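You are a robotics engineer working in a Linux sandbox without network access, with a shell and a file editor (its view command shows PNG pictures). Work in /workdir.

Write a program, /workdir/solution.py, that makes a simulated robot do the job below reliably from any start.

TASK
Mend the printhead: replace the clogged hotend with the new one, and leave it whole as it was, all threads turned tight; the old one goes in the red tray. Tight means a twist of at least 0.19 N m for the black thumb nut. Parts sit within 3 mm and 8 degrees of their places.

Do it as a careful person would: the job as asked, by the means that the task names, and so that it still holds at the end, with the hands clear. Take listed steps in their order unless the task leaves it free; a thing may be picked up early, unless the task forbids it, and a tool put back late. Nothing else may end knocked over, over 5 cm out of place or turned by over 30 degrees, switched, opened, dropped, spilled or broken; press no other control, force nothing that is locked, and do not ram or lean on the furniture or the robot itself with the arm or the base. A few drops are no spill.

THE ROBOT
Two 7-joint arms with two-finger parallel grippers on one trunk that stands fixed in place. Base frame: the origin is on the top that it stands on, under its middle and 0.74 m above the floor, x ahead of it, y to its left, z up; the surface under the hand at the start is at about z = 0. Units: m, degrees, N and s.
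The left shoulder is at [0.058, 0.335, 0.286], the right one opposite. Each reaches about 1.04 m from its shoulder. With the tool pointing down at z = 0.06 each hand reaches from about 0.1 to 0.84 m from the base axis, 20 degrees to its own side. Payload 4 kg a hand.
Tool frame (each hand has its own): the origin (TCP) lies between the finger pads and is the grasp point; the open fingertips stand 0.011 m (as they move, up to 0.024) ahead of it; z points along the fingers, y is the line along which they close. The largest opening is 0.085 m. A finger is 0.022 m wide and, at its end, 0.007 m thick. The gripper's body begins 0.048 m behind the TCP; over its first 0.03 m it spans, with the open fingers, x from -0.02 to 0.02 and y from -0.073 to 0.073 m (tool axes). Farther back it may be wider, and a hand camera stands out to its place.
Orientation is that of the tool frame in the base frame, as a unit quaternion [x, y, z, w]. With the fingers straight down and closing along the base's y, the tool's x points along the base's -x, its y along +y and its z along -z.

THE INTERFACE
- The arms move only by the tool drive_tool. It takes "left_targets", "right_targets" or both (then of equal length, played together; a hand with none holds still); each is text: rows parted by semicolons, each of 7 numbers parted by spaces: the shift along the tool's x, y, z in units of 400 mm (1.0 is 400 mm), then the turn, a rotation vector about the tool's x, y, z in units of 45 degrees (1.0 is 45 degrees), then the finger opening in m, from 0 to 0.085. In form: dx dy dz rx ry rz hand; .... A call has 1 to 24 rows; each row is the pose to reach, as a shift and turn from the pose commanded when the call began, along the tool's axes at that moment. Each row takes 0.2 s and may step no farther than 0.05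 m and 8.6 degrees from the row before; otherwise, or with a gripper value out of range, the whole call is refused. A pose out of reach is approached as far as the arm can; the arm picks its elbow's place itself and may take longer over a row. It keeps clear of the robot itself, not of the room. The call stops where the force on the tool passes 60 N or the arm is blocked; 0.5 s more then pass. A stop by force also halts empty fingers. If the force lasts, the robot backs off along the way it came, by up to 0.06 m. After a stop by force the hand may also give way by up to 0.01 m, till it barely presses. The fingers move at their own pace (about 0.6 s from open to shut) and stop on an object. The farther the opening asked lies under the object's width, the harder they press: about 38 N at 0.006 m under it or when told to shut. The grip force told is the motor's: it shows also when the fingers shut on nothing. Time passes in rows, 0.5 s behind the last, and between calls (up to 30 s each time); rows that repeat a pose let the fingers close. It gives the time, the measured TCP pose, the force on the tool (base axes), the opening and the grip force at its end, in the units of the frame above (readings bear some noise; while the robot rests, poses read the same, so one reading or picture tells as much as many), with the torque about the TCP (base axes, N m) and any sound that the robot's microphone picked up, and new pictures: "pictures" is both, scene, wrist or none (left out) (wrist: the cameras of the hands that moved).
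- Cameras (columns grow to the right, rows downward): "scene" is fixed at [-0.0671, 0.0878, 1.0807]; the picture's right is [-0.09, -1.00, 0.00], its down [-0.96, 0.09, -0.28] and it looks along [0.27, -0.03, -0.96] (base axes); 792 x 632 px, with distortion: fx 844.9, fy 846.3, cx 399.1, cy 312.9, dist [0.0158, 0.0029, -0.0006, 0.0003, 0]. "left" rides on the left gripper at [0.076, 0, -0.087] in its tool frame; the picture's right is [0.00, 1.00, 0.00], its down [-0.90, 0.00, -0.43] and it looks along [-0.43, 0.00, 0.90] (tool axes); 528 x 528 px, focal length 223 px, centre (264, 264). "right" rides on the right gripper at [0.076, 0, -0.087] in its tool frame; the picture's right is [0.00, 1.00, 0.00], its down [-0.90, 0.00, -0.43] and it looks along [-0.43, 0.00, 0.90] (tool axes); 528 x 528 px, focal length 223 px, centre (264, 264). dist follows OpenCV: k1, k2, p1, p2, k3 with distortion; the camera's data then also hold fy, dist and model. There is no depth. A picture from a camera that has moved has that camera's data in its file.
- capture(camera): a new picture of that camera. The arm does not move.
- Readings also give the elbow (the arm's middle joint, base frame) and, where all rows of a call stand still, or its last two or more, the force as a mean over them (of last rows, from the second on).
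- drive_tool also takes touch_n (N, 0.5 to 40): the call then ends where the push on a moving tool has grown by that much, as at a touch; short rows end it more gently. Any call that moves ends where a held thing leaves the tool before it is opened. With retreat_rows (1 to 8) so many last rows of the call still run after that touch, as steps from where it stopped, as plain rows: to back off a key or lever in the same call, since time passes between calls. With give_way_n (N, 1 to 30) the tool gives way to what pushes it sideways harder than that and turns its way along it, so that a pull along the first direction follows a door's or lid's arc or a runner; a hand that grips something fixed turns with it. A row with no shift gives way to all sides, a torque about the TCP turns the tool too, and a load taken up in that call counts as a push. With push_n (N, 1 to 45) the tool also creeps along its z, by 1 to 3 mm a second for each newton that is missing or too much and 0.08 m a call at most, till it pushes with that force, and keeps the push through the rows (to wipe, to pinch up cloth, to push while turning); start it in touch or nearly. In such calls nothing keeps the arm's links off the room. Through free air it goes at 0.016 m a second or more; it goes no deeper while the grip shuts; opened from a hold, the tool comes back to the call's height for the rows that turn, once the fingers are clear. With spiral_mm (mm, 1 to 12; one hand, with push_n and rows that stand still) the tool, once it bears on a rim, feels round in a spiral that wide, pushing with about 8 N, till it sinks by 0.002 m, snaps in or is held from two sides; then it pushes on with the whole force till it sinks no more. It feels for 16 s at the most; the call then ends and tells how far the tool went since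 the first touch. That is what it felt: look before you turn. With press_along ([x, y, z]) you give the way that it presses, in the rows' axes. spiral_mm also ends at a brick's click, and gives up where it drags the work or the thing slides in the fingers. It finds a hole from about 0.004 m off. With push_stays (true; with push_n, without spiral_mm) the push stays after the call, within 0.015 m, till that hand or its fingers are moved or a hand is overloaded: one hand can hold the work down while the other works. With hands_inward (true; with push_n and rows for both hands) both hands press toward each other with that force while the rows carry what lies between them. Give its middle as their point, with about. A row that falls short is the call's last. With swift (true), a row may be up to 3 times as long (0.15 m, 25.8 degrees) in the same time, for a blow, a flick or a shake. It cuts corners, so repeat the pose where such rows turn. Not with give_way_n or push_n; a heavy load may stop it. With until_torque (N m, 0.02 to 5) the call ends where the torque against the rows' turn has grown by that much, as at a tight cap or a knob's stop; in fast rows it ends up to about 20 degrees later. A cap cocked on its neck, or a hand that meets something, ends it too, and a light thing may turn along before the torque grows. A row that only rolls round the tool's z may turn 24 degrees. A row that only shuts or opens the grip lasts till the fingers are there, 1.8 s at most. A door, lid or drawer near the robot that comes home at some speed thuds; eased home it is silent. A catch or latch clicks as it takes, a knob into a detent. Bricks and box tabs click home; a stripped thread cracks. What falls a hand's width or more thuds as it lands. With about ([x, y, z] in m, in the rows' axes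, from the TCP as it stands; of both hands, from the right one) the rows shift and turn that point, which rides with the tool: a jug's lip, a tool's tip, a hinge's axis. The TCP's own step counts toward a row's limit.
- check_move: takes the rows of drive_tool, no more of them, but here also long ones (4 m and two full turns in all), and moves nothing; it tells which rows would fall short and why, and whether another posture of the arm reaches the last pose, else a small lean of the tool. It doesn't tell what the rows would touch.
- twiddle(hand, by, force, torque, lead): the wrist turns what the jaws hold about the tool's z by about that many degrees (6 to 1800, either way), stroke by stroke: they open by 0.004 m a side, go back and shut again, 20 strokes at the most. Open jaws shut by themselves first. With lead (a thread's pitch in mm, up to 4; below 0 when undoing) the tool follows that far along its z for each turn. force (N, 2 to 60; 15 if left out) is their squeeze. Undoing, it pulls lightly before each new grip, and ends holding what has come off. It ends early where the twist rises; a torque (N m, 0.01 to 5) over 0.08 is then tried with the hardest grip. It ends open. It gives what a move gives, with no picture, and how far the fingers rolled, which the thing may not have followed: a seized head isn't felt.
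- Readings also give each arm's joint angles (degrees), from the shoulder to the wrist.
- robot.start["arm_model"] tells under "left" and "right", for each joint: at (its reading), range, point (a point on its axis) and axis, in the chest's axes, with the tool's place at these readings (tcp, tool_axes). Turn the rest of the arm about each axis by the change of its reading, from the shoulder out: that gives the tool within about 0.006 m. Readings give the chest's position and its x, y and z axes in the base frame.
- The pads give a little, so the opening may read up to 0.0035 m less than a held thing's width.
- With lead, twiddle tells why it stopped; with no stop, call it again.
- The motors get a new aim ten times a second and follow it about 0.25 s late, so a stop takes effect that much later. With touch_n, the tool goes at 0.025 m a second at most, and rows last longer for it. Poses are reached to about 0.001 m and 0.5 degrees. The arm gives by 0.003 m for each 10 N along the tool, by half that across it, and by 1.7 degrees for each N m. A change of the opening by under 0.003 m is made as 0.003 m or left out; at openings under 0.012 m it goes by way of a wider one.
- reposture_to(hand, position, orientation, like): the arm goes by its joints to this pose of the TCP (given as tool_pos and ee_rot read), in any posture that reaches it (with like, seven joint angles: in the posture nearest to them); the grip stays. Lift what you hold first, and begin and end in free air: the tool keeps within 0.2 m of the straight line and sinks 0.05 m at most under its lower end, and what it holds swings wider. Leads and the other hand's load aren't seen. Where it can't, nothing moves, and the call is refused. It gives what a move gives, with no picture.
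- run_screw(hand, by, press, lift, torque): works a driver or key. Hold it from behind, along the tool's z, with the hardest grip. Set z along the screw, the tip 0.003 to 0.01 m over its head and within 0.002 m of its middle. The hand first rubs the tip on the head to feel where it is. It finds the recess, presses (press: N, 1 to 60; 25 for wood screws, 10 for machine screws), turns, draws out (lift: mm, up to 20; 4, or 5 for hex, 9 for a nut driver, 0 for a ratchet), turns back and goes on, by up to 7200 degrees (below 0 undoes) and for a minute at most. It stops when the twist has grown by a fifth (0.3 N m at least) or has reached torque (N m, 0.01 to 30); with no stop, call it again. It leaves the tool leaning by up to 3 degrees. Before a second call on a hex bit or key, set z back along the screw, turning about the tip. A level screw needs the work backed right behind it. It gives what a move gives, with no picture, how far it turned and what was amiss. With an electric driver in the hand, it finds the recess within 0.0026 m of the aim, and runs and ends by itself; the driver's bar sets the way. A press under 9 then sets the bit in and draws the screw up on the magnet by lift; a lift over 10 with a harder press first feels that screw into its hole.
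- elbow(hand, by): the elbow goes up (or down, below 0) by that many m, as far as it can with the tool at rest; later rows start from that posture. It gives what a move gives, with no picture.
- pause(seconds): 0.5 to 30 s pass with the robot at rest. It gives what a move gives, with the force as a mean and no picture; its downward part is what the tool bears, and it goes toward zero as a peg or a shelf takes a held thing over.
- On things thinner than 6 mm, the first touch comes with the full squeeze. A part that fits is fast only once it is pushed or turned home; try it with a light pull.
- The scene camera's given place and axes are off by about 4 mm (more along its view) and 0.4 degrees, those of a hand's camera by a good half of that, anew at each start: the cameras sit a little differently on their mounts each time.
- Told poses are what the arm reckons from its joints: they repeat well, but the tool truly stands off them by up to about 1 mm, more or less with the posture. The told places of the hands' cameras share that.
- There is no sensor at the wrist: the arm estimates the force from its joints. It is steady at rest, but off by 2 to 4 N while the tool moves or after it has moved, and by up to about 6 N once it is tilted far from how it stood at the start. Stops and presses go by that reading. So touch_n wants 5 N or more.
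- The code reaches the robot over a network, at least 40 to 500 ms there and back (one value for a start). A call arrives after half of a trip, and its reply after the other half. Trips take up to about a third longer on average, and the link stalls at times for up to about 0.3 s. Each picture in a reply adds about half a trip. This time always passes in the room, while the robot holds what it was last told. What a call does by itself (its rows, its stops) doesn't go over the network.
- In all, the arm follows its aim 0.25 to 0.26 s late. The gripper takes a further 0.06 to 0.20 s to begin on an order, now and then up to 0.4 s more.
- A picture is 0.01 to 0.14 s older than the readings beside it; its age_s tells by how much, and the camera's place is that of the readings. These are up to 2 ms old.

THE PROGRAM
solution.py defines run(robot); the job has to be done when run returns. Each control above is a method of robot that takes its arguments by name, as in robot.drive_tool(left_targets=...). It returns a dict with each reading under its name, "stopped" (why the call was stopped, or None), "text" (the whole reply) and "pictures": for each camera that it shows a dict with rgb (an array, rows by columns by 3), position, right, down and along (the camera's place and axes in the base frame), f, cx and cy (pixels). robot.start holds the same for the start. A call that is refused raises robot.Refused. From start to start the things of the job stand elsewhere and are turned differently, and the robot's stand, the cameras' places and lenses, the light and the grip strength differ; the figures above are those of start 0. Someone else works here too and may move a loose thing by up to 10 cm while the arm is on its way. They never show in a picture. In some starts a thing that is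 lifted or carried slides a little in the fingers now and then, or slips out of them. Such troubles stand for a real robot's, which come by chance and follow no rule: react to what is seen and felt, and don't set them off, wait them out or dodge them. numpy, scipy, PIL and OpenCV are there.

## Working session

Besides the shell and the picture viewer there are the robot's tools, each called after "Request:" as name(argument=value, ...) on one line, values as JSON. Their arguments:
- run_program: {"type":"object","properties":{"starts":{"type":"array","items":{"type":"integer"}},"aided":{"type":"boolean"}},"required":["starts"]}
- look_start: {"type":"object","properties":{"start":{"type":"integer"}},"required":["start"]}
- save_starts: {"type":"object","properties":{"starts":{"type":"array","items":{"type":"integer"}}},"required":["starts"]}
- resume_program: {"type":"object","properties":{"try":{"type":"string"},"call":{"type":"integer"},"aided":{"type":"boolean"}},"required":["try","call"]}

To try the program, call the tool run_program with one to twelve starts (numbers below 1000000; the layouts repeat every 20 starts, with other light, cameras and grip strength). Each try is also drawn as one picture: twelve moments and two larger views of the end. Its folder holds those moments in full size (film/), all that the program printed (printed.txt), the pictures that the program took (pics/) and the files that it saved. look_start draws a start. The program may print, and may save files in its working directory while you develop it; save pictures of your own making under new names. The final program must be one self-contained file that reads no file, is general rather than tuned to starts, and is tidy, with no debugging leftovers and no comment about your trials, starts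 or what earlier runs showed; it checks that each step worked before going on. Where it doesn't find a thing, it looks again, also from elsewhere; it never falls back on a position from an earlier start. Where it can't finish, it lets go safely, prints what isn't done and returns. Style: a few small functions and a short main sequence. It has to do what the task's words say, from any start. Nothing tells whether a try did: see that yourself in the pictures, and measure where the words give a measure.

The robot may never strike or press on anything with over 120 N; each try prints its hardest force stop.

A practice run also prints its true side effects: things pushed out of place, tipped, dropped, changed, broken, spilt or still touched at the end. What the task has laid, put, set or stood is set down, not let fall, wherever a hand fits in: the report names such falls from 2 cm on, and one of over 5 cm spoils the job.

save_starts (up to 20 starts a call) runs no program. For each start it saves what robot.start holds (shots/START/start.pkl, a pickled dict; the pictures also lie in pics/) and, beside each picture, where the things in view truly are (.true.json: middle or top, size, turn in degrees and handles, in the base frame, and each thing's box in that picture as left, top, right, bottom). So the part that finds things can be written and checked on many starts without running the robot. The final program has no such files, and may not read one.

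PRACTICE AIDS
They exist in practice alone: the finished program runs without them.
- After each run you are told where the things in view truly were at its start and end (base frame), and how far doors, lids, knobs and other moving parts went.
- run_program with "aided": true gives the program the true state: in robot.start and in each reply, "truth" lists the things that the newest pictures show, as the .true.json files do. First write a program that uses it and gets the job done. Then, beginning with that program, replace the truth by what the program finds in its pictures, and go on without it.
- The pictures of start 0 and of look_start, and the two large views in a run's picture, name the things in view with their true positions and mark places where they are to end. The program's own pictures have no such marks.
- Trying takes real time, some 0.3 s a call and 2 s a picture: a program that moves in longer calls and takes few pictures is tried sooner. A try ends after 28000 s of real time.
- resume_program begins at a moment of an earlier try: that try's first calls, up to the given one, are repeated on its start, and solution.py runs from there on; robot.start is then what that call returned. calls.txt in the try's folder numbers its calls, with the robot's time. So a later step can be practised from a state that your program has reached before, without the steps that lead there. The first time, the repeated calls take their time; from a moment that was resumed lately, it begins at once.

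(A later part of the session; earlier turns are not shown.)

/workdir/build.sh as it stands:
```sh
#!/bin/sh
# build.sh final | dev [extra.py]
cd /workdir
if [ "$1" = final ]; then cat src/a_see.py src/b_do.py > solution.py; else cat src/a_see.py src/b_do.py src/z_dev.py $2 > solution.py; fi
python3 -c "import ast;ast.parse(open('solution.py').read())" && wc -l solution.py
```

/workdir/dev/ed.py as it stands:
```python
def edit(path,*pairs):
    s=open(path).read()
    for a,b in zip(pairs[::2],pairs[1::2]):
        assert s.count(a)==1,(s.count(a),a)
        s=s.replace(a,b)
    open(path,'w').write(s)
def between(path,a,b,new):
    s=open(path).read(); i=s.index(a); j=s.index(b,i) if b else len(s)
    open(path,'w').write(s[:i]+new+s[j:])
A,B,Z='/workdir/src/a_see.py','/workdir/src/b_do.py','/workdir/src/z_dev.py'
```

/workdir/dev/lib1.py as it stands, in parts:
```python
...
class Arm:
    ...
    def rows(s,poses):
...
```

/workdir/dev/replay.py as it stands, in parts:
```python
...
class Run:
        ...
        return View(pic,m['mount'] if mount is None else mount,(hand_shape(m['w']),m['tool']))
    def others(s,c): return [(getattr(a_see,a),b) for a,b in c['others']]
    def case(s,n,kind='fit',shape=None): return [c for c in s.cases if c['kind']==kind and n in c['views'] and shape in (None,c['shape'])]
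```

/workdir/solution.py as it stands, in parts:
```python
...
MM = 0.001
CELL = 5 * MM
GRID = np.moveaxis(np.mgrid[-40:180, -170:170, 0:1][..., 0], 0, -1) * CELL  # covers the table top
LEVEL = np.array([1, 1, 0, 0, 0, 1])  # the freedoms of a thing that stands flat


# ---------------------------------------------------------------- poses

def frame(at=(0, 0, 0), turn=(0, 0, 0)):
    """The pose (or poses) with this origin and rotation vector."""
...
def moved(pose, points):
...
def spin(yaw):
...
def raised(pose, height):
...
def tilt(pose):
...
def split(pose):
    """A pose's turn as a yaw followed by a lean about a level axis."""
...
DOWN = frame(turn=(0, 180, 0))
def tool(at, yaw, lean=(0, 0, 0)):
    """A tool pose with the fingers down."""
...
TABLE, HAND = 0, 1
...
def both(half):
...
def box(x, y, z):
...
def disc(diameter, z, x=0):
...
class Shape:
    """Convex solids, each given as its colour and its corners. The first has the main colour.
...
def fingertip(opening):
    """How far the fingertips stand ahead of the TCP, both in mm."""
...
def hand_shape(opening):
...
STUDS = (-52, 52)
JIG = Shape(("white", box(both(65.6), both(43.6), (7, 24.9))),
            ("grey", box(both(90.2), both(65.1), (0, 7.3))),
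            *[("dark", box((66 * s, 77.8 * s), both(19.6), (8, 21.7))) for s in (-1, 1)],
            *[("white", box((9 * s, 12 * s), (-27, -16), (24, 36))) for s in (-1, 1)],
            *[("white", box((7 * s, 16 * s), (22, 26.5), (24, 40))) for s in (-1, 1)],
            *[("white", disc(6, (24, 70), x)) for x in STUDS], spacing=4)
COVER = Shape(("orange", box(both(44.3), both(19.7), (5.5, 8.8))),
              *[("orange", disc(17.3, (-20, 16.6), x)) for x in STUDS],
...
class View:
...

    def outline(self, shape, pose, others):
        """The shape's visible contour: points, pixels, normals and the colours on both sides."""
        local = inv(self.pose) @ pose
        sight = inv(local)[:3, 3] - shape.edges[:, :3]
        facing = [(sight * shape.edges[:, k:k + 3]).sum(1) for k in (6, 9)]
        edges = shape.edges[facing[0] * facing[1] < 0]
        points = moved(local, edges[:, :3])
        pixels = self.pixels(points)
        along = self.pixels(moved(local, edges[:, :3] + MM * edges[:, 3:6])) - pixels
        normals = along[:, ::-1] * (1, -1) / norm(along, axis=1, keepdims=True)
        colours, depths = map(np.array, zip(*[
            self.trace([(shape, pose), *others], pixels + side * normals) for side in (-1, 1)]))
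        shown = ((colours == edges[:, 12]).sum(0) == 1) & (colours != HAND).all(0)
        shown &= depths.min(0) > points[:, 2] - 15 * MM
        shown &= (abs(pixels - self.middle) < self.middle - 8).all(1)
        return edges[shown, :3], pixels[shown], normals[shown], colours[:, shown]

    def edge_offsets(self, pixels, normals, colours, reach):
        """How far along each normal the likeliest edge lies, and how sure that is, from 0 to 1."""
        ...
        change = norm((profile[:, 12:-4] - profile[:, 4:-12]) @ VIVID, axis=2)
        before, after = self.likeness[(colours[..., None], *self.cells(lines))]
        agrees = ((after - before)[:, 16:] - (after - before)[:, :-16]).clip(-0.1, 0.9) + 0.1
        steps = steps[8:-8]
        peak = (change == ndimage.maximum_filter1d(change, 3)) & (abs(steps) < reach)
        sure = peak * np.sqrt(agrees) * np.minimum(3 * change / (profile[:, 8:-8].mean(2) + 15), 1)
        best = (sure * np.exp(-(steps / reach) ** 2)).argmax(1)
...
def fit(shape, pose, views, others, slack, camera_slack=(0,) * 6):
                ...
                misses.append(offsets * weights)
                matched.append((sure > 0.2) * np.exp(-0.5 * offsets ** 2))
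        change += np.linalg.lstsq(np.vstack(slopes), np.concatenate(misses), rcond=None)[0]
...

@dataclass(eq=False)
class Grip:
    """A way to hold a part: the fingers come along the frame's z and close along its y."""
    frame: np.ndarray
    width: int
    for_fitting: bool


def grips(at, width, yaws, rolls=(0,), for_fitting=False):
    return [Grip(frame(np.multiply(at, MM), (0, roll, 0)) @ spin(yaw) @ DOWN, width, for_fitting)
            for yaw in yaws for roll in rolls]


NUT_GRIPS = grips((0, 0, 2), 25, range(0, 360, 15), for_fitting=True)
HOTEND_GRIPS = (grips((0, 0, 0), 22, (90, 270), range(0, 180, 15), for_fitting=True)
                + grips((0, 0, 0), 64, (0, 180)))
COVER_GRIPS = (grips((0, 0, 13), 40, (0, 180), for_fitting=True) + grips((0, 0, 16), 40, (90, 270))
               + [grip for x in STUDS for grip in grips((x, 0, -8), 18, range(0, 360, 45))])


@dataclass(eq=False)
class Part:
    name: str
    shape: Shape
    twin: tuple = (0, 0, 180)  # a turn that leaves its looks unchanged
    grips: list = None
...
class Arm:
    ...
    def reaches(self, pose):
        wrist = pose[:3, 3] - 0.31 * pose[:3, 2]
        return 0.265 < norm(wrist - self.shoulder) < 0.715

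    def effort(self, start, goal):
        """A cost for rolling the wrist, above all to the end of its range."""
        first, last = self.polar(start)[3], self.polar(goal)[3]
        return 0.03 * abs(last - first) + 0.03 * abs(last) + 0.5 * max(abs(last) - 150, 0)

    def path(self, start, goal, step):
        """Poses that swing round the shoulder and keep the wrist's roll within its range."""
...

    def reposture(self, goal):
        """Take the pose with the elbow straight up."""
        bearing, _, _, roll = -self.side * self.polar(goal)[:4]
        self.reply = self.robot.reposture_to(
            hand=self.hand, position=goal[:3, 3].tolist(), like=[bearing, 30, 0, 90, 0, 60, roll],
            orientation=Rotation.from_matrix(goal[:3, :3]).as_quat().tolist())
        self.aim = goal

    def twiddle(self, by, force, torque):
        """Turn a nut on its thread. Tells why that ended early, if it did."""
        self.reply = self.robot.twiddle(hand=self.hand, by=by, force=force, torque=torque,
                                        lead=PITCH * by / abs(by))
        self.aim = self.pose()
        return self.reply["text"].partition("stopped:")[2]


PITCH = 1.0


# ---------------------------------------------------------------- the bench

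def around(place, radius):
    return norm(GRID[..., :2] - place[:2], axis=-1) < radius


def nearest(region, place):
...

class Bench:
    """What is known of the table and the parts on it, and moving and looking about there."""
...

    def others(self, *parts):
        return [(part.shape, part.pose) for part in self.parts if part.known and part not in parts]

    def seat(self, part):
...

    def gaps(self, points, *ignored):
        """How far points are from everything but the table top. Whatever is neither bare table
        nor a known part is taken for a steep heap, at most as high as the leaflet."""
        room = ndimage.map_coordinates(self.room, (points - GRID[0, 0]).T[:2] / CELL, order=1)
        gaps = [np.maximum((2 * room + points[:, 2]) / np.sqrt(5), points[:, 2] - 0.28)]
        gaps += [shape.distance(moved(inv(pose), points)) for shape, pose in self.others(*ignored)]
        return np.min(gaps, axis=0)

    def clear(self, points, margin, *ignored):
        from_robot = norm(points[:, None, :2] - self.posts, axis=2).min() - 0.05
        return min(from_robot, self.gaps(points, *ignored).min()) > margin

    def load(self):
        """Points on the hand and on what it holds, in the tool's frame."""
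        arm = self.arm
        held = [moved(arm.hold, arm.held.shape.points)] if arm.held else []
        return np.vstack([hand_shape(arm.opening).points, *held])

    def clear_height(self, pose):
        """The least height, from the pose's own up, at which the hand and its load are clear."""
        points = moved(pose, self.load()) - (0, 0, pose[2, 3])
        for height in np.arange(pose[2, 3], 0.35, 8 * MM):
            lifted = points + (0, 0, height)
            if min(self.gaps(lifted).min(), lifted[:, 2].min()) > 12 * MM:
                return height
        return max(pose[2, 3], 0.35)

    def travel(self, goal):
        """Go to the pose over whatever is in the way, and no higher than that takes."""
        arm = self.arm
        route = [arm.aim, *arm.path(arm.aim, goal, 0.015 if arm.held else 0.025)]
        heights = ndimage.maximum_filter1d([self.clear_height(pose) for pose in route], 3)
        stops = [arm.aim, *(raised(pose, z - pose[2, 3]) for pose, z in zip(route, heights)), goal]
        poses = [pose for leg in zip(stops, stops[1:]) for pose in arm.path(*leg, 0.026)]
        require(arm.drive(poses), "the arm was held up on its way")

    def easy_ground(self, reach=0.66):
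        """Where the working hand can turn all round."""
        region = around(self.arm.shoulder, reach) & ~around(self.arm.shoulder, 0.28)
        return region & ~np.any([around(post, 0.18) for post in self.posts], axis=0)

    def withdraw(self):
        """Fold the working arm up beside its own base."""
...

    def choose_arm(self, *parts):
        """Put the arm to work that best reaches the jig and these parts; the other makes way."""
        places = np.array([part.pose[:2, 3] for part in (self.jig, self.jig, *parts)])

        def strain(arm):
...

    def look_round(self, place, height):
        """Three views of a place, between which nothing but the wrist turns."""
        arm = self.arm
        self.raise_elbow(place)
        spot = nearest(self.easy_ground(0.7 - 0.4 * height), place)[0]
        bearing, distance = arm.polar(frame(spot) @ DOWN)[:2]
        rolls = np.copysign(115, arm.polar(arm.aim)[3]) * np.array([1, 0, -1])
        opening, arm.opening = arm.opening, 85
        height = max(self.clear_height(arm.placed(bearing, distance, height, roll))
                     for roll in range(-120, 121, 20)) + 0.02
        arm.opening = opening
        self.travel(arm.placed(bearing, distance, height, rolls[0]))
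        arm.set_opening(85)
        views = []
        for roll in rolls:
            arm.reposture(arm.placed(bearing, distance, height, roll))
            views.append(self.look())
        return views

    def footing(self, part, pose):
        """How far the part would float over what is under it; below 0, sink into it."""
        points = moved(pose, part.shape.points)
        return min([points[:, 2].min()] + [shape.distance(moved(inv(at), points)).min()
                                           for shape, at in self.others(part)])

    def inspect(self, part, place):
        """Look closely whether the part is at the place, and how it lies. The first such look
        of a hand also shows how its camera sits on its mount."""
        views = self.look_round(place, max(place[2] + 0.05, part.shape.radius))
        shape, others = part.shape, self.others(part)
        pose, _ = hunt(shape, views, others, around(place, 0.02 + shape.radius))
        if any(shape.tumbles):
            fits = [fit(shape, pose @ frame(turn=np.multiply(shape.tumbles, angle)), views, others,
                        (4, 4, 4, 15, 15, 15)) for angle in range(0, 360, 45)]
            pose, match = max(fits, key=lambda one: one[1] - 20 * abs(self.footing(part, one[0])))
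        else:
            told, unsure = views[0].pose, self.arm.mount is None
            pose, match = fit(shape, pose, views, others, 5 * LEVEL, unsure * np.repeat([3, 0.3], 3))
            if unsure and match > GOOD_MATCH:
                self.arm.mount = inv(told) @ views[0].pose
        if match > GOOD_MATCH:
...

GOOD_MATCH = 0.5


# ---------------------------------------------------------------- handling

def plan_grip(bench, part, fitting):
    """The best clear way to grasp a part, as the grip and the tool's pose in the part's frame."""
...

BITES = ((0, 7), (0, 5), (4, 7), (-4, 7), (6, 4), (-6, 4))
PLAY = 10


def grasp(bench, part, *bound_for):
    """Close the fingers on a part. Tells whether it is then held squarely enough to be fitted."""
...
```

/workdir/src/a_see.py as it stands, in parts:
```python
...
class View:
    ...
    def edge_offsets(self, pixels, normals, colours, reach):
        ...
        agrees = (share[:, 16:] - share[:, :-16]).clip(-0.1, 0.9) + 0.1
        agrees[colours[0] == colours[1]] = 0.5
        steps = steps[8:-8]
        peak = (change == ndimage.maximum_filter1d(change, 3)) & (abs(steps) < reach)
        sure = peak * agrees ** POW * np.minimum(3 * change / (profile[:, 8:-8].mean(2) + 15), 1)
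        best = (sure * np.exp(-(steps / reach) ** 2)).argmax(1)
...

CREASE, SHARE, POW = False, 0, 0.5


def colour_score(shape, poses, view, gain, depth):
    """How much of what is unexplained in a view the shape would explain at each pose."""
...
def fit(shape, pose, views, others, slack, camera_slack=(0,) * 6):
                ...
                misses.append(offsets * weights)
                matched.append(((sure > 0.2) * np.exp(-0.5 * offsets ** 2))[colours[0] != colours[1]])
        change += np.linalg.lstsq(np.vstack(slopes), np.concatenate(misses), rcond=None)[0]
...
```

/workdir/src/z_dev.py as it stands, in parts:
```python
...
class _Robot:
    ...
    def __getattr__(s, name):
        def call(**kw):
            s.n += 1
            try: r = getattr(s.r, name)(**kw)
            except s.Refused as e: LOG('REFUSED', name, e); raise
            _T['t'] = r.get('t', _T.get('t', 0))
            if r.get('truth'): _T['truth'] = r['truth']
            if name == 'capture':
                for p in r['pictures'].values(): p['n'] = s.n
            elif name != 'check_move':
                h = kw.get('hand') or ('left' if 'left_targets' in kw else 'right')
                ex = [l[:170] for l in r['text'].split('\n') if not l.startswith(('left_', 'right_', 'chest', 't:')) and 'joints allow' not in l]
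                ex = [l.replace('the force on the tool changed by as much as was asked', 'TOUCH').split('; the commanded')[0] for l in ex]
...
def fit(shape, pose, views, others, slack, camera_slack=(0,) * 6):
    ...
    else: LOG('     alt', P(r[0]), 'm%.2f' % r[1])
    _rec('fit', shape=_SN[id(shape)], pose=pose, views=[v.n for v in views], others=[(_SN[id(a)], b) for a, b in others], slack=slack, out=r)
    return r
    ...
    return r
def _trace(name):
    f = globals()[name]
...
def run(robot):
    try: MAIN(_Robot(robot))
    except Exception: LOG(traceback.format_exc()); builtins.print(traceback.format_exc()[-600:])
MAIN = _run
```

```bash
cd /workdir/dev && python3 - <<'E'
from ed import *
between(A,'    def outline(self','    def edge_offsets','''    def outline(self, shape, pose, others):
        """The shape's visible contour: points, pixels, normals and the colours on both sides."""
        local = inv(self.pose) @ pose
        sight = inv(local)[:3, 3] - shape.edges[:, :3]
        facing = [(sight * shape.edges[:, k:k + 3]).sum(1) for k in (6, 9)]
        edges = shape.edges[facing[0] * facing[1] < 0]
        points = moved(local, edges[:, :3])
        pixels = self.pixels(points)
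        along = self.pixels(moved(local, edges[:, :3] + MM * edges[:, 3:6])) - pixels
        normals = along[:, ::-1] * (1, -1) / norm(along, axis=1, keepdims=True)
        colours, depths = map(np.array, zip(*[
            self.trace([(shape, pose), *others], pixels + side * normals) for side in (-1, 1)]))
        shown = ((colours == edges[:, 12]).sum(0) == 1) & (colours != HAND).all(0)
        shown &= depths.min(0) > points[:, 2] - 15 * MM
        shown &= (abs(pixels - self.middle) < self.middle - 8).all(1)
        return edges[shown, :3], pixels[shown], normals[shown], colours[:, shown]

''')
edit(A,"((sure > 0.2) * np.exp(-0.5 * offsets ** 2))[colours[0] != colours[1]]","(sure > 0.2) * np.exp(-0.5 * offsets ** 2)",
"CREASE, SHARE, POW = False, 0, 0.5\n\n\n","","agrees ** POW","np.sqrt(agrees)","        agrees[colours[0] == colours[1]] = 0.5\n","",
"*self.cells(lines))]\n        share = after - before if not SHARE else (after + SHARE) / (after + before + 2 * SHARE) * 2","*self.cells(lines))] + 0.03\n        share = 2 * after / (before + after)",
'''the freedoms of a thing that stands flat
''','''the freedoms of a thing that stands flat
GOOD_MATCH = 0.5  # the share of its contour by which a part is recognised
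PITCH = 1.0  # of the nuts' thread, in mm
PLAY, SQUEEZE = 10, 9  # how many mm the fingers open over a part's width, and aim under it
''')

edit(B,"PITCH = 1.0\n\n\n","","GOOD_MATCH = 0.5\n\n\n","","BITES = ((0, 7), (0, 5), (4, 7), (-4, 7), (6, 4), (-6, 4))\nPLAY = 10\n\n\n","")
between(B,'@dataclass(eq=False)\nclass Grip','@dataclass(eq=False)\nclass Part','''@dataclass(eq=False)
class Grip:
    """A way to hold a part: the fingers come along the frame's z and close along its y."""
    frame: np.ndarray
    width: int
    cost: int


def grips(at, width, yaws, rolls=(0,), cost=0):
    return [Grip(frame(np.multiply(at, MM), (0, roll, 0)) @ spin(yaw) @ DOWN, width, cost)
            for yaw in yaws for roll in rolls]


MAKESHIFT = 60  # the cost of a grip that will do for moving a part, but not for fitting it
NUT_GRIPS = grips((0, 0, 2), 25, range(0, 360, 15))
HOTEND_GRIPS = [*grips((0, 0, 0), 22, [90], range(0, 180, 15)),
                *grips((0, 0, 0), 22, [270], range(0, 180, 15), cost=8),
                *grips((0, 0, 0), 64, (0, 180), cost=MAKESHIFT)]
COVER_GRIPS = [*grips((0, 0, 13), 40, (0, 180)), *grips((0, 0, 16), 40, (90, 270), cost=MAKESHIFT),
               *grips((STUDS[0], 0, -8), 18, range(0, 360, 45), cost=MAKESHIFT),
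               *grips((STUDS[1], 0, -8), 18, range(0, 360, 45), cost=MAKESHIFT)]
BITES = ((0, 7), (0, 5), (4, 7), (-4, 7), (6, 4), (-6, 4))  # fingertips aside and past it, in mm


''')
between(B,'    def effort(self','    def path(','''    def effort(self, start, goal):
        """A cost for rolling the wrist, above all toward the end of its range."""
        first, last = self.polar(start)[3], self.polar(goal)[3]
        return 0.03 * abs(last - first) + 0.03 * abs(last) + 0.02 * max(abs(last) - 125, 0) ** 2

''')
between(B,'    def reposture(self','# ---------------------------------------------------------------- the bench','''    def reposture(self, goal):
        """Take the pose, with the elbow straight up if there is a way to."""
        bearing, _, _, roll = -self.side * self.polar(goal)[:4]
        try:
            self.reply = self.robot.reposture_to(
                hand=self.hand, position=goal[:3, 3].tolist(),
                orientation=Rotation.from_matrix(goal[:3, :3]).as_quat().tolist(),
                like=[bearing, 30, 0, 90, 0, 60, roll])
            self.aim = goal
        except self.robot.Refused:
            self.go(goal)

    def twiddle(self, by, force, torque):
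        """Turn a nut on its thread until something stops that, and tell what did."""
        for _ in range(6):
            self.reply = self.robot.twiddle(hand=self.hand, by=by, force=force, torque=torque,
                                            lead=PITCH * by / abs(by))
            self.aim, self.opening = self.pose(), round(self.read("grip_width") / MM)
            if why := self.reply["text"].partition("stopped:")[2]:
                break
        self.opening -= SQUEEZE * ("still held" in why)
        return why


''')
between(B,'class Bench:','    def others(self','''def surroundings(arms, *solids):
    """The robot's own foot, mast and arm bases, which are to be ignored in pictures."""
    return Shape(("hand", disc(120, (0, 80))), ("hand", box((-130, 73), both(28), (75, 116))),
                 ("hand", np.vstack([disc(60, [100]), disc(90, [700], -300)])),
                 *[("hand", disc(100, (-286, 50)) + arm.shoulder / MM) for arm in arms],
                 *[("hand", solid) for solid in solids], spacing=50)


class Bench:
    """What is known of the table and the parts on it, and moving and looking about there."""

    def __init__(self, robot):
        self.robot, self.rng, self.daring = robot, np.random.default_rng(0), 0
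        self.arms = self.arm, self.idle = Arm(robot, "right"), Arm(robot, "left")
        self.surroundings = surroundings(self.arms)
        self.jig, self.tray = Part("printhead", HEAD), Part("red tray", TRAY)
        self.cover = Part("fan cover", COVER, grips=COVER_GRIPS, seat=COVER_SEAT)
        self.nuts = [Part("thumb nut", NUT, grips=NUT_GRIPS, seat=seat) for seat in NUT_SEATS]
        self.old = Part("clogged hotend", OLD_HOTEND, (0, 180, 0), HOTEND_GRIPS, HOTEND_SEAT)
        self.new = Part("new hotend", NEW_HOTEND, (0, 180, 0), HOTEND_GRIPS, HOTEND_SEAT)
        self.parts = [self.jig, self.tray, self.cover, self.old, self.new, *self.nuts]
        self.room = np.full(GRID.shape[:2], -1.0)  # how far inside bare table each place lies

''')
between(B,'    def gaps(self','    def withdraw(self','''    def gaps(self, points, *ignored):
        """How far points are from everything but the table top. Whatever is neither bare table
        nor a known thing is taken for a steep heap, at most as high as the leaflet."""
        room = ndimage.map_coordinates(self.room, (points - GRID[0, 0]).T[:2] / CELL, order=1)
        gaps = [np.maximum((2 * room + points[:, 2]) / np.sqrt(5), points[:, 2] - 0.28)]
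        gaps += [shape.distance(moved(inv(pose), points)) for shape, pose in self.others(*ignored)]
        return np.min(gaps, axis=0)

    def load(self, *openings):
        """Points on the hand, also with these openings, and on what it holds, in tool axes."""
        arm = self.arm
        held = [moved(arm.hold, arm.held.shape.points)] if arm.held else []
        return np.vstack([hand_shape(each).points for each in {arm.opening, *openings}] + held)

    def clear_height(self, pose, opening):
        """The least height, from the pose's own up, at which the hand and its load are clear."""
        points = moved(pose, self.load(opening)) - (0, 0, pose[2, 3])
        for height in np.arange(pose[2, 3], 0.35, 8 * MM):
            lifted = points + (0, 0, height)
            points = points[np.minimum(self.gaps(lifted), lifted[:, 2]) < 12 * MM]
            if not len(points):
                return height
        return max(pose[2, 3], 0.35)

    def travel(self, goal, opening=None):
        """Go to the pose over whatever is in the way, and no higher than that takes."""
        arm, opening = self.arm, opening or self.arm.opening
        route = [arm.aim, *arm.path(arm.aim, goal, 0.015 if arm.held else 0.025)]
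        heights = ndimage.maximum_filter1d([self.clear_height(pose, opening) for pose in route], 3)
        stops = [*(raised(pose, z - pose[2, 3]) for pose, z in zip(route, heights)), goal]
        if opening != arm.opening:
            arm.go(stops[0])
            arm.set_opening(opening)
        poses = [pose for leg in zip([arm.aim, *stops], stops) for pose in arm.path(*leg, 0.026)]
        require(arm.drive(poses), "the arm was held up on its way")

    def easy_ground(self, reach=0.66):
        """Where the working hand can turn all round."""
        region = around(self.arm.shoulder, reach) & ~around(self.arm.shoulder, 0.28)
        region &= ~around(self.idle.shoulder, 0.18) & ~around(np.zeros(2), 0.19)
        return region & (GRID[..., 0] > 0.05)

''')
edit(B,'''        return [(part.shape, part.pose) for part in self.parts if part.known and part not in parts]
''','''        """Everything known but these parts, as (shape, pose) pairs."""
        known = [(part.shape, part.pose) for part in self.parts if part.known and part not in parts]
        return [(self.surroundings, np.eye(4)), *known]
''')
between(B,'    def look_round(self','# ---------------------------------------------------------------- handling','''    def look_round(self, place, height):
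        """Three views of a place, between which nothing but the wrist turns."""
        arm = self.arm
        self.raise_elbow(place)
        spot = nearest(self.easy_ground(0.7 - 0.4 * height), place)[0]
        bearing, distance = arm.polar(frame(spot) @ DOWN)[:2]
        rolls = np.copysign(115, arm.polar(arm.aim)[3]) * np.array([1, 0, -1])
        height = max(self.clear_height(arm.placed(bearing, distance, height, roll), 85)
                     for roll in range(-120, 121, 20)) + 0.02
        self.travel(arm.placed(bearing, distance, height, rolls[0]), 85)
        views = []
        for roll in rolls:
            arm.reposture(arm.placed(bearing, distance, height, roll))
            views.append(self.look())
        return views

    def inspect(self, part, place):
        """Look closely whether the part is at the place, and how it lies; if it is, give the
        views. The first such look of a hand also shows how its camera sits on its mount."""
        views = self.look_round(place, max(place[2] + 0.05, part.shape.radius))
        shape, others = part.shape, self.others(part)
        pose, _ = hunt(shape, views, others, around(place, 0.02 + shape.radius))
        if any(shape.tumbles):
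            pose, match = measure(shape, pose, views, others)
        else:
            told, mount_slack = views[0].pose, np.repeat([3, 0.3], 3) * (self.arm.mount is None)
            pose, match = fit(shape, pose, views, others, 5 * LEVEL, mount_slack)
            if self.arm.mount is None and match > GOOD_MATCH:
                self.arm.mount = inv(told) @ views[0].pose
        part.known = match > GOOD_MATCH
        if not part.known:
            return None
        part.take_pose(pose)
        flat = moved(inv(pose), GRID.reshape(-1, 3) + (0, 0, pose[2, 3]))
        self.add_ground(shape.distance(flat).reshape(self.room.shape) < 12 * MM)
        return views

    def search(self, part):
        """Look for a part from above where it was last, then from other places."""
        place = last = part.pose[:3, 3]
        untried = around(last, 0.6)
        for _ in range(3):
            views = self.look_round(place, 0.26)
            for reach in (0.18, 0.35, 0.6):
                region = untried & around(last, reach) & (self.room > -part.shape.radius)
                guess, score = hunt(part.shape, views, self.others(part), region)
                if score > 0.1 and (region & around(guess[:3, 3], CELL)).any():
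                    self.choose_arm(guess)
                    if close_views := self.inspect(part, guess[:3, 3]):
                        return close_views
                    untried &= ~around(guess[:3, 3], 0.02 + part.shape.radius)
            place = self.rng.choice(GRID[(self.room > 0.06) & around(self.jig.pose[:3, 3], 0.3)])
        raise Retry(f"the {part.name} is nowhere to be seen")

    def refit(self, part, least_match=GOOD_MATCH):
        """Measure a known part anew in one picture from where the hand is."""
        lies_flat = abs(tilt(part.pose) - 90) > 89
        pose, match = fit(part.shape, part.pose, [self.look()], self.others(part),
                          (6, 6, 0.5, 0, 0, 6) if lies_flat else (3, 3, 0.5, 3, 3, 3))
        part.known = match > least_match
        require(part.known, f"the {part.name} is not where it should be")
        part.pose = pose


''')
edit(B,'''    def choose_arm(self, *parts):
        """Put the arm to work that best reaches the jig and these parts; the other makes way."""
        places = np.array([part.pose[:2, 3] for part in (self.jig, self.jig, *parts)])
''','''    def choose_arm(self, *poses):
        """Put the arm to work that best reaches the jig and these poses; the other makes way."""
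        places = np.array([self.jig.pose, self.jig.pose, *poses])[:, :2, 3]
''')
between(B,'def plan_grip(',None,'''def grip_options(bench, part, fitting):
    """The ways to grasp a part within reach: cost, grip, and tool pose in the part's frame."""
    arm = bench.arm
    for grip, pitch in product(part.grips, range(-180, 180, 6)):
        local = grip.frame @ frame(turn=(0, pitch, 0))
        pose, askew = part.pose @ local, tilt(local @ DOWN)
        if tilt(pose @ DOWN) < 50 and arm.reaches(pose):
            cost = max(grip.cost, MAKESHIFT * (askew > 1)) + askew + 0.5 * tilt(pose @ DOWN)
            cost += 60 * abs(pose[2, 1]) + arm.effort(arm.aim, pose)
            if fitting and askew < 1 and part.shape is not NUT:
                cost += arm.effort(pose, bench.seat(part) @ local)
            cost += bench.rng.uniform(0, bench.daring)
            for rank, (aside, depth) in enumerate(BITES):
                bite = frame(np.multiply((aside, 0, depth - fingertip(grip.width)), MM))
                yield cost + 3 * rank, grip, local @ bite


def plan_grip(bench, part, fitting):
    """The best of those ways in which the hand touches nothing else."""
    for _, grip, local in sorted(grip_options(bench, part, fitting), key=lambda one: one[0]):
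        shut, wide = [moved(local, hand_shape(grip.width + k).points) for k in (4, PLAY)]
        approach = [wide - back * local[:3, 2] for back in (0, 0.02, 0.045)]
        points = moved(part.pose, np.vstack([shut, *approach]))
        if points[:, 2].min() > 0.5 * MM and part.shape.distance(shut).min() > 0.5 * MM \\
                and bench.gaps(points, part).min() > MM:
            return grip, local
    part.known = False
    raise Retry(f"the fingers cannot get at the {part.name}")


def grasp(bench, part, *bound_for):
    """Close the fingers on a part. Tells whether it is then held squarely enough to be fitted."""
    bench.choose_arm(*[each.pose for each in (part, *bound_for)])
    arm = bench.arm
    for distance in (0.045, 0.025):
        grip, local = plan_grip(bench, part, fitting=bench.jig in bound_for)
        bench.travel(part.pose @ local @ frame((0, 0, -distance)), grip.width + PLAY)
        bench.refit(part)
    arm.feel_to(part.pose @ local)
    part.known = False
    require(norm((arm.pose() - part.pose @ local)[:3, 3]) < 3.5 * MM, "the fingers met something")
    if arm.reply["stopped"]:
        arm.go(raised(arm.aim, MM))
    arm.held, arm.hold = part, inv(arm.pose()) @ part.pose
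    arm.hold[1, 3] = inv(local)[1, 3]  # the closing fingers centre it
    arm.set_opening(grip.width - SQUEEZE)
    return grip.cost < MAKESHIFT and tilt(local @ DOWN) < 1 and abs(arm.hold[0, 3]) < 2 * MM


def release(bench):
    """Let go of what is held and back away from it."""
    arm = bench.arm
    arm.held.known = True
    opening = min(arm.opening + SQUEEZE + PLAY, 85) if arm.grips_something() else arm.opening
    arm.held = None
    arm.set_opening(opening)
    arm.go(arm.aim @ frame((0, 0, -0.035)), 0.01)


def plan_set_down(bench, spots):
    """A tool pose that stands the held part on one of the spots, as upright as can be."""
    arm, load = bench.arm, bench.load(bench.arm.opening + SQUEEZE + PLAY)
    yaw, lean = split(inv(arm.hold) @ DOWN)
    for most, spot in product((56, 50, 44, 38, 25, 0), spots):
        upright = tool((0, 0, 0), yaw, lean * min(1, most / max(norm(lean), 1e-6)))
        across, options = np.cross((0, 0, 1), spot - arm.shoulder), []
        for turn, ease in product(range(0, 360, 15), (0, 12, -12, 24, -24) if spot[2] else [0]):
            pose = frame(turn=ease * across / norm(across)) @ spin(turn) @ upright
            pose[:3, 3] = spot - (*(pose @ arm.hold)[:2, 3], moved(pose, load)[:, 2].min())
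            drop = moved(pose @ arm.hold, arm.held.shape.points)[:, 2].min() - spot[2]
            if arm.reaches(pose) and drop < 10 * MM:
                cost = arm.effort(arm.aim, pose) + 3 * abs(ease)
                options.append((cost + bench.rng.uniform(0, bench.daring), pose))
        for _, pose in sorted(options, key=lambda one: one[0]):
            if bench.gaps(moved(raised(pose, 14 * MM), load)).min() > 12 * MM:
                return pose
    raise Retry("there is no room to set the part down")


def set_down(bench, spots):
    arm, pose = bench.arm, plan_set_down(bench, spots)
    bench.travel(raised(pose, 14 * MM))
    for _ in range(2):
        arm.feel_to(raised(pose, -6 * MM))
        if arm.pose()[2, 3] < pose[2, 3] + 5 * MM:
            break
    release(bench)


def park(bench):
    """Set the held part down on bare table close by, and see how it has come to rest."""
    part, region = bench.arm.held, bench.easy_ground()
    for other in bench.parts:
        if not other.known and other is not part:
            region &= ~around(other.pose[:3, 3], 0.13 + other.shape.radius)
    need = part.shape.radius + 0.04
    spots = nearest(region & (bench.room > need), part.pose[:3, 3])
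    set_down(bench, spots[bench.gaps(spots + (0, 0, 5 * MM)) > 0.85 * need][:1000:100])
    require(bench.inspect(part, part.pose[:3, 3]), f"the {part.name} has rolled away")


def fetch(bench, part):
    """Pick a part up ready for fitting; one that lies badly is first stood upright."""
    for _ in range(4):
        if grasp(bench, part, bench.jig):
            return
        park(bench)
    raise Retry(f"the {part.name} will not stand upright")


def line_up(bench, height):
    """Bring the held part over its seat, measuring the jig and the part in the same picture.
    Gives the tool pose that seats it."""
    arm, part, jig = bench.arm, bench.arm.held, bench.jig
    lean = 0 if part.shape is NUT else 4

    def seating():
        return bench.seat(part) @ inv(arm.hold)

    bench.travel(raised(seating(), height + 5 * MM))
    for _ in range(2):
        views = [bench.look()]
        pose, match = fit(part.shape, part.pose, views, bench.others(), (1, 1, 3, lean, lean, 2))
        require(match > GOOD_MATCH, f"the {part.name} has shifted in the fingers")
        arm.hold = inv(arm.pose()) @ pose
        jig.pose, _ = fit(JIG, jig.pose, views, [*bench.others(jig), (part.shape, pose)], 2 * LEVEL)
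        arm.go(raised(seating(), height), 2 * MM)
    return seating()


def check_seat(bench, part):
    views, jig = bench.inspect(part, bench.seat(part)[:3, 3]), bench.jig
    require(views, f"the {part.name} is not in its place")
    jig.pose, _ = fit(JIG, jig.pose, views, bench.others(jig), 2 * LEVEL)
    require(bench.off_seat(part) < 3 * MM and tilt(part.pose) < 8, f"the {part.name} sits badly")
    part.pose = bench.seat(part)


def holds_fast(arm):
    """Whether what is held withstands a light pull."""
    start = arm.aim
    arm.go(raised(start, 5 * MM), MM, touch_n=10)
    return arm.pose()[2, 3] < start[2, 3] + 2.5 * MM and arm.go(start)


def start_thread(bench, nut):
    """Set the held nut on its stud and turn it under a light push until the thread catches."""
    arm = bench.arm
    arm.hold = arm.hold @ spin(arm.polar(bench.seat(nut) @ inv(arm.hold))[3] - 110)
    arm.feel_to(raised(line_up(bench, 13 * MM), 2 * MM))
    arm.drive(arm.aim @ spin(np.arange(20, 221, 20)), push_n=4)
    require(holds_fast(arm), "the nut did not catch its thread")


# ---------------------------------------------------------------- the steps

def survey(bench):
    """Find the printhead, and the leaflet that stands in the way behind it."""
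    jig, pictures = bench.jig, bench.robot.start["pictures"]
    views = [View(pictures["scene"]), *(bench.view(arm, pictures[arm.hand]) for arm in bench.arms)]
    jig.pose, _ = hunt(HEAD, views, bench.others(), GRID[..., 0] > 0)
    for bench.arm, bench.idle in (bench.arms[::-1], bench.arms):
        bench.withdraw()
    bench.choose_arm()
    views += bench.look_round(jig.pose[:3, 3], 0.26)
    others = [*bench.others(), (HEAD, jig.pose)]
    pose, _ = hunt(LEAFLET, views, others, around(jig.pose[:3, 3], 0.5))
    pose, _ = fit(LEAFLET, pose, views, others, (20, 20, 0, 0, 0, 5))
    bench.surroundings = surroundings(
        bench.arms, *[moved(pose, corners * MM) / MM for _, corners in LEAFLET.solids])


def measure_printhead(bench):
    """Fix the printhead's place and direction. From here on its parts are followed singly."""
    jig, views = bench.jig, bench.search(bench.jig)
    jig.pose, _ = likeliest(HEAD, [(jig.pose @ spin(yaw), 1) for yaw in (0, 180)], views, [])
    jig.shape = JIG
    for part in (bench.cover, bench.old, *bench.nuts):
        part.pose, part.known = bench.seat(part), True
    bench.tray.pose = bench.new.pose = jig.pose  # the search for these begins here


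def take_off(bench, part):
    """Take a nut or the cover off the printhead and leave it on the table."""
    if bench.gaps(part.pose[None, :3, 3] * (1, 1, 0), part)[0] > 0:
        return
    grasp(bench, part)
    if part.shape is NUT and bench.off_seat(part) < 9 * MM:
        why = bench.arm.twiddle(-1800, force=30, torque=0.6)
        require("come off" in why, "the nut does not come off")
    park(bench)


def scrap(bench, part):
    """Lay a part in the red tray."""
    tray, floor = bench.tray, [(0, 0, 4 * MM)]
    grasp(bench, part, tray)
    bench.travel(raised(plan_set_down(bench, moved(tray.pose, floor)), 0.04))
    bench.refit(tray)
    set_down(bench, moved(tray.pose, floor))
    bench.refit(part, 0.6 * GOOD_MATCH)


def put_on(bench, part, height):
    """Lower a part into its seat from that height, feeling for the way in where it catches."""
    fetch(bench, part)
    arm, goal = bench.arm, line_up(bench, height)
    for _ in range(3):
        arm.feel_to(raised(arm.aim, goal[2, 3] - arm.aim[2, 3] - 4 * MM))
        if arm.pose()[2, 3] < goal[2, 3] + 3 * MM:
            break
        arm.drive([arm.aim] * 3, push_n=8, spiral_mm=3)
    require(arm.pose()[2, 3] < goal[2, 3] + 5 * MM, f"the {part.name} does not go home")
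    release(bench)
    check_seat(bench, part)


def screw_on(bench, nut):
    """Run a nut down its stud and tighten it, with a wide margin over the 0.19 N m asked for."""
    fetch(bench, nut)
    if bench.off_seat(nut) > 9 * MM or not holds_fast(bench.arm):
        start_thread(bench, nut)
    require("rose" in bench.arm.twiddle(1800, force=15, torque=0.3), "the nut did not come tight")
    bench.arm.twiddle(60, force=15, torque=0.4)
    release(bench)
    check_seat(bench, nut)


def attempt(bench, step, *arguments):
    """Carry a step out, starting it afresh when it goes wrong. Tells whether it worked."""
    for count in range(10):
        bench.daring = min(8 * count, 40)
        try:
            if bench.arm.held and bench.arm.grips_something():
                park(bench)
            bench.arm.held = None
            for part in bench.parts if arguments else []:
                if not part.known:
                    bench.search(part)
            step(bench, *arguments)
            return True
        except (Retry, bench.robot.Refused) as trouble:
            print(f"Trouble: {trouble}.")
    return False


def run(robot):
    bench = Bench(robot)
    steps = [("look over the table", survey), ("find the printhead", measure_printhead),
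             *[("take a thumb nut off", take_off, nut) for nut in bench.nuts],
             ("take the fan cover off", take_off, bench.cover),
             ("lay the clogged hotend in the red tray", scrap, bench.old),
             ("put the new hotend in", put_on, bench.new, 15 * MM),
             ("put the fan cover back", put_on, bench.cover, 50 * MM),
             *[("screw a thumb nut on tight", screw_on, nut) for nut in bench.nuts]]
    while steps and attempt(bench, *steps[0][1:]):
        steps.pop(0)
    attempt(bench, Bench.withdraw)
    left = "; ".join(words for words, *_ in steps)
    print(f"Not done: {left}." if steps else "The printhead is mended.")
''')
edit(B,'''        wrist = pose[:3, 3] - 0.31 * pose[:3, 2]
        return 0.265 < norm(wrist - self.shoulder) < 0.715
''','''        """Whether the tool can take the pose and back away from it."""
        wrists = moved(pose, [(0, 0, -0.31), (0, 0, -0.37)])
        return all(0.265 < span < 0.715 for span in norm(wrists - self.shoulder, axis=1))
''')
E
cd .. && ./build.sh final && python3 - <<'E'
import sys; sys.path.insert(0,'/workdir')
from solution import *
for g in HOTEND_GRIPS[0],HOTEND_GRIPS[12]: print(g.cost,g.frame[:3,0].round(2))
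import pickle; st=pickle.load(open('/workdir/shots/0/start.pkl','rb')); print(st['arm_model']['left']['point'][0], st['chest position'])
E
```

```text
1088 solution.py
0 [-0. -1. -0.]
8 [ 0.  1. -0.]
[0.06, 0.33, -0.1283] [0.0001, 0.0002, 0.2859]
```

```bash
cd /workdir/dev && python3 - <<'E'
from ed import *
edit(B,"bench.gaps(part.pose[None, :3, 3] * (1, 1, 0), part)[0] > 0","bench.gaps(np.array([(*part.pose[:2, 3], 2 * MM)]), part)[0] > 0")
edit(Z,'''            s.n += 1
            try:''','''            s.n += 1
            key = [k for k in kw if k.endswith('_targets')]
            if key and len(kw) == 1 and _T.get('g', 0) > 15 and kw[key[0]].count(';') > 6 and _T['rng'].random() < DROP and _T.setdefault('drops', 0) < MAXDROP:
                _T['drops'] += 1; rows = kw[key[0]].split(';'); k = _T['rng'].integers(3, len(rows)); w = float(rows[0].split()[-1])
                s.r.drive_tool(**{key[0]: ';'.join(rows[:k])}); s.r.drive_tool(**{key[0]: '0 0 0 0 0 0 %f' % min(w + .02, .085)})
                r = s.r.drive_tool(**{key[0]: '0 0 -0.05 0 0 0 %f; 0 0 -0.05 0 0 0 %f' % (min(w + .02, .085), w)}); s.n += 2; _T['t'] = r['t']; _T['g'] = 0
                r['stopped'] = 'practice drop'; LOG('   #%d PRACTICE DROP' % s.n, np.array(r[key[0][:-8] + '_tool_pos']) * 1e3); return r
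            try:''',
'''                ex = [l[:170]''','''                _T['g'] = r[h + '_grasp_force']
                ex = [l[:170]''',
"    try: MAIN(_Robot(robot))","    _T['rng'] = np.random.default_rng(int(robot.start['pictures']['scene']['rgb'].sum()))\n    try: MAIN(_Robot(robot))",
"MAIN = _run","MAIN, DROP, MAXDROP = _run, 0, 5",
"def _trace(name):",'''_measure = measure
def measure(shape, pose, views, others):
    r = _measure(shape, pose, views, others)
    LOG('  measure', _SN[id(shape)], [v.n for v in views], P(r[0]), 'm%.2f' % r[1], TR(shape, r[0]))
    return r
def _O(others): return [(_SN.get(id(a), a.solids), b) for a, b in others]
def _trace(name):''')
s=open(Z).read().replace("others=[(_SN[id(a)], b) for a, b in others]","others=_O(others)"); open(Z,'w').write(s)
edit('/workdir/dev/replay.py',"(getattr(a_see,a),b)","(getattr(a_see,a) if isinstance(a,str) else Shape(*a,spacing=50),b)")
E
cd .. && echo "DROP = 0.35" > src/x_drop.py && ./build.sh dev src/x_drop.py
```

```text
1176 solution.py
```

Request:
run_program(starts=[7,19,2], aided=true)

```text
start 7: the program ran to its end; ended at 1550 s after 379 calls; force stops 0; side effects: none; picture: runs/011_start7/film.png
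truly, at the start (base frame, m): new hotend middle [0.328, -0.021, 0.011], turned -11.0 degrees; fan cover middle [0.28, 0.2, 0.046], turned -90.0 degrees; black thumb nut middle [0.28, 0.252, 0.069], turned -90.0 degrees; black thumb nut middle [0.28, 0.148, 0.069], turned -90.0 degrees; clogged hotend middle [0.279, 0.2, 0.037], turned -90.0 degrees; head scrap top [0.29, -0.15, 0.004], turned -90.0 degrees; leaflet middle [0.563, 0.173, 0.133], turned -92.0 degrees; red tray middle [0.29, -0.15, 0.014], turned -90.0 degrees
truly, at the end (base frame, m): new hotend middle [0.279, 0.2, 0.037], turned -90.0 degrees; fan cover middle [0.28, 0.2, 0.046], turned -90.0 degrees; black thumb nut middle [0.456, 0.238, 0.007], turned -105.0 degrees; black thumb nut middle [0.271, 0.058, 0.007], turned -86.0 degrees; clogged hotend middle [0.291, -0.15, 0.015], turned 34.0 degrees; head scrap top [0.294, -0.147, 0.004], turned -90.0 degrees; red tray middle [0.294, -0.147, 0.014], turned -90.0 degrees
430 Trouble: the thumb nut left the fingers.
721 Trouble: the thumb nut left the fingers.
864 Trouble: the clogged hotend left the fingers.
1068 Trouble: the fingers cannot get at the thumb nut.
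1120 Trouble: the fingers cannot get at the thumb nut.
1173 Trouble: the fingers cannot get at the thumb nut.
1226 Trouble: the fingers cannot get at the thumb nut.
1280 Trouble: the fingers cannot get at the thumb nut.
1333 Trouble: the fingers cannot get at the thumb nut.
1385 Trouble: the fingers cannot get at the thumb nut.
1436 Trouble: the fingers cannot get at the thumb nut.
1487 Trouble: the fingers cannot get at the thumb nut.
1538 Trouble: the fingers cannot get at the thumb nut.
1550 Not done: screw a thumb nut on tight; screw a thumb nut on tight.

start 19: the program ran to its end; ended at 2737 s after 780 calls; force stops 2, the hardest at 60 N; side effects: none; picture: runs/011_start19/film.png
truly, at the start (base frame, m): new hotend middle [0.111, 0.0, 0.011], turned 154.0 degrees; fan cover middle [0.23, 0.2, 0.046], turned -90.0 degrees; black thumb nut middle [0.23, 0.252, 0.069], turned -90.0 degrees; black thumb nut middle [0.23, 0.148, 0.069], turned -90.0 degrees; clogged hotend middle [0.229, 0.2, 0.037], turned -90.0 degrees; head scrap top [0.238, -0.099, 0.004], turned 10.0 degrees; leaflet middle [0.536, 0.258, 0.133], turned -84.0 degrees; red tray middle [0.238, -0.099, 0.014], turned 10.0 degrees
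truly, at the end (base frame, m): new hotend middle [0.229, 0.2, 0.037], turned -90.0 degrees; fan cover middle [0.23, 0.2, 0.046], turned -90.0 degrees; black thumb nut middle [0.23, 0.252, 0.069], turned -132.0 degrees; black thumb nut middle [0.23, 0.148, 0.069], turned 5.0 degrees; clogged hotend middle [0.237, -0.1, 0.015], turned 150.0 degrees; head scrap top [0.238, -0.099, 0.004], turned 10.0 degrees; red tray middle [0.238, -0.099, 0.014], turned 10.0 degrees
415 Trouble: the thumb nut left the fingers.
679 Trouble: the thumb nut left the fingers.
892 Trouble: the new hotend left the fingers.
957 Trouble: the fingers met something.
1171 Trouble: the fan cover left the fingers.
1522 Trouble: the thumb nut sits badly.
1545 Trouble: the arm was held up on its way.
1546 Trouble: the arm was held up on its way.
1547 Trouble: the thumb nut left the fingers.
1630 Trouble: the thumb nut left the fingers.
1687 Trouble: the thumb nut is not where it should be.
1987 Trouble: the thumb nut will not stand upright.
2111 Trouble: the thumb nut left the fingers.
2390 Trouble: the thumb nut sits badly.
2402 Trouble: the thumb nut is not where it should be.
2465 Trouble: the thumb nut left the fingers.
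2591 Trouble: the thumb nut sits badly.
2612 Trouble: the thumb nut left the fingers.
2737 The printhead is mended.

start 2: the program ran to its end; ended at 1307 s after 301 calls; force stops 0; side effects: none; picture: runs/011_start2/film.png
truly, at the start (base frame, m): new hotend middle [0.297, -0.015, 0.011], turned -58.0 degrees; fan cover middle [0.23, 0.2, 0.046], turned -90.0 degrees; black thumb nut middle [0.23, 0.252, 0.069], turned -90.0 degrees; black thumb nut middle [0.23, 0.148, 0.069], turned -90.0 degrees; clogged hotend middle [0.229, 0.2, 0.037], turned -90.0 degrees; head scrap top [0.24, -0.15, 0.004], turned -90.0 degrees; leaflet middle [0.444, 0.338, 0.133], turned -83.0 degrees; red tray middle [0.24, -0.15, 0.014], turned -90.0 degrees; magnifying glass middle [0.58, 0.72, 0.009], turned -75.0 degrees
truly, at the end (base frame, m): new hotend middle [0.297, -0.015, 0.011], turned -58.0 degrees; fan cover middle [0.421, 0.015, 0.02], turned -120.0 degrees; black thumb nut middle [0.103, 0.201, 0.007], turned 2.0 degrees; black thumb nut middle [0.232, 0.059, 0.007], turned 171.0 degrees; clogged hotend middle [0.221, -0.196, 0.015], turned 84.0 degrees; head scrap top [0.24, -0.152, 0.004], turned -91.0 degrees; red tray middle [0.24, -0.152, 0.014], turned -91.0 degrees
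410 Trouble: the thumb nut left the fingers.
801 Trouble: the clogged hotend left the fingers.
874 Trouble: the clogged hotend left the fingers.
939 Trouble: the clogged hotend left the fingers.
984 Trouble: the fingers cannot get at the clogged hotend.
1035 Trouble: the fingers cannot get at the clogged hotend.
1086 Trouble: the fingers cannot get at the clogged hotend.
1137 Trouble: the fingers cannot get at the clogged hotend.
1188 Trouble: the fingers cannot get at the clogged hotend.
1239 Trouble: the fingers cannot get at the clogged hotend.
1290 Trouble: the fingers cannot get at the clogged hotend.
1306 Not done: lay the clogged hotend in the red tray; put the new hotend in; put the fan cover back; screw a thumb nut on tight; screw a thumb nut on tight.
```

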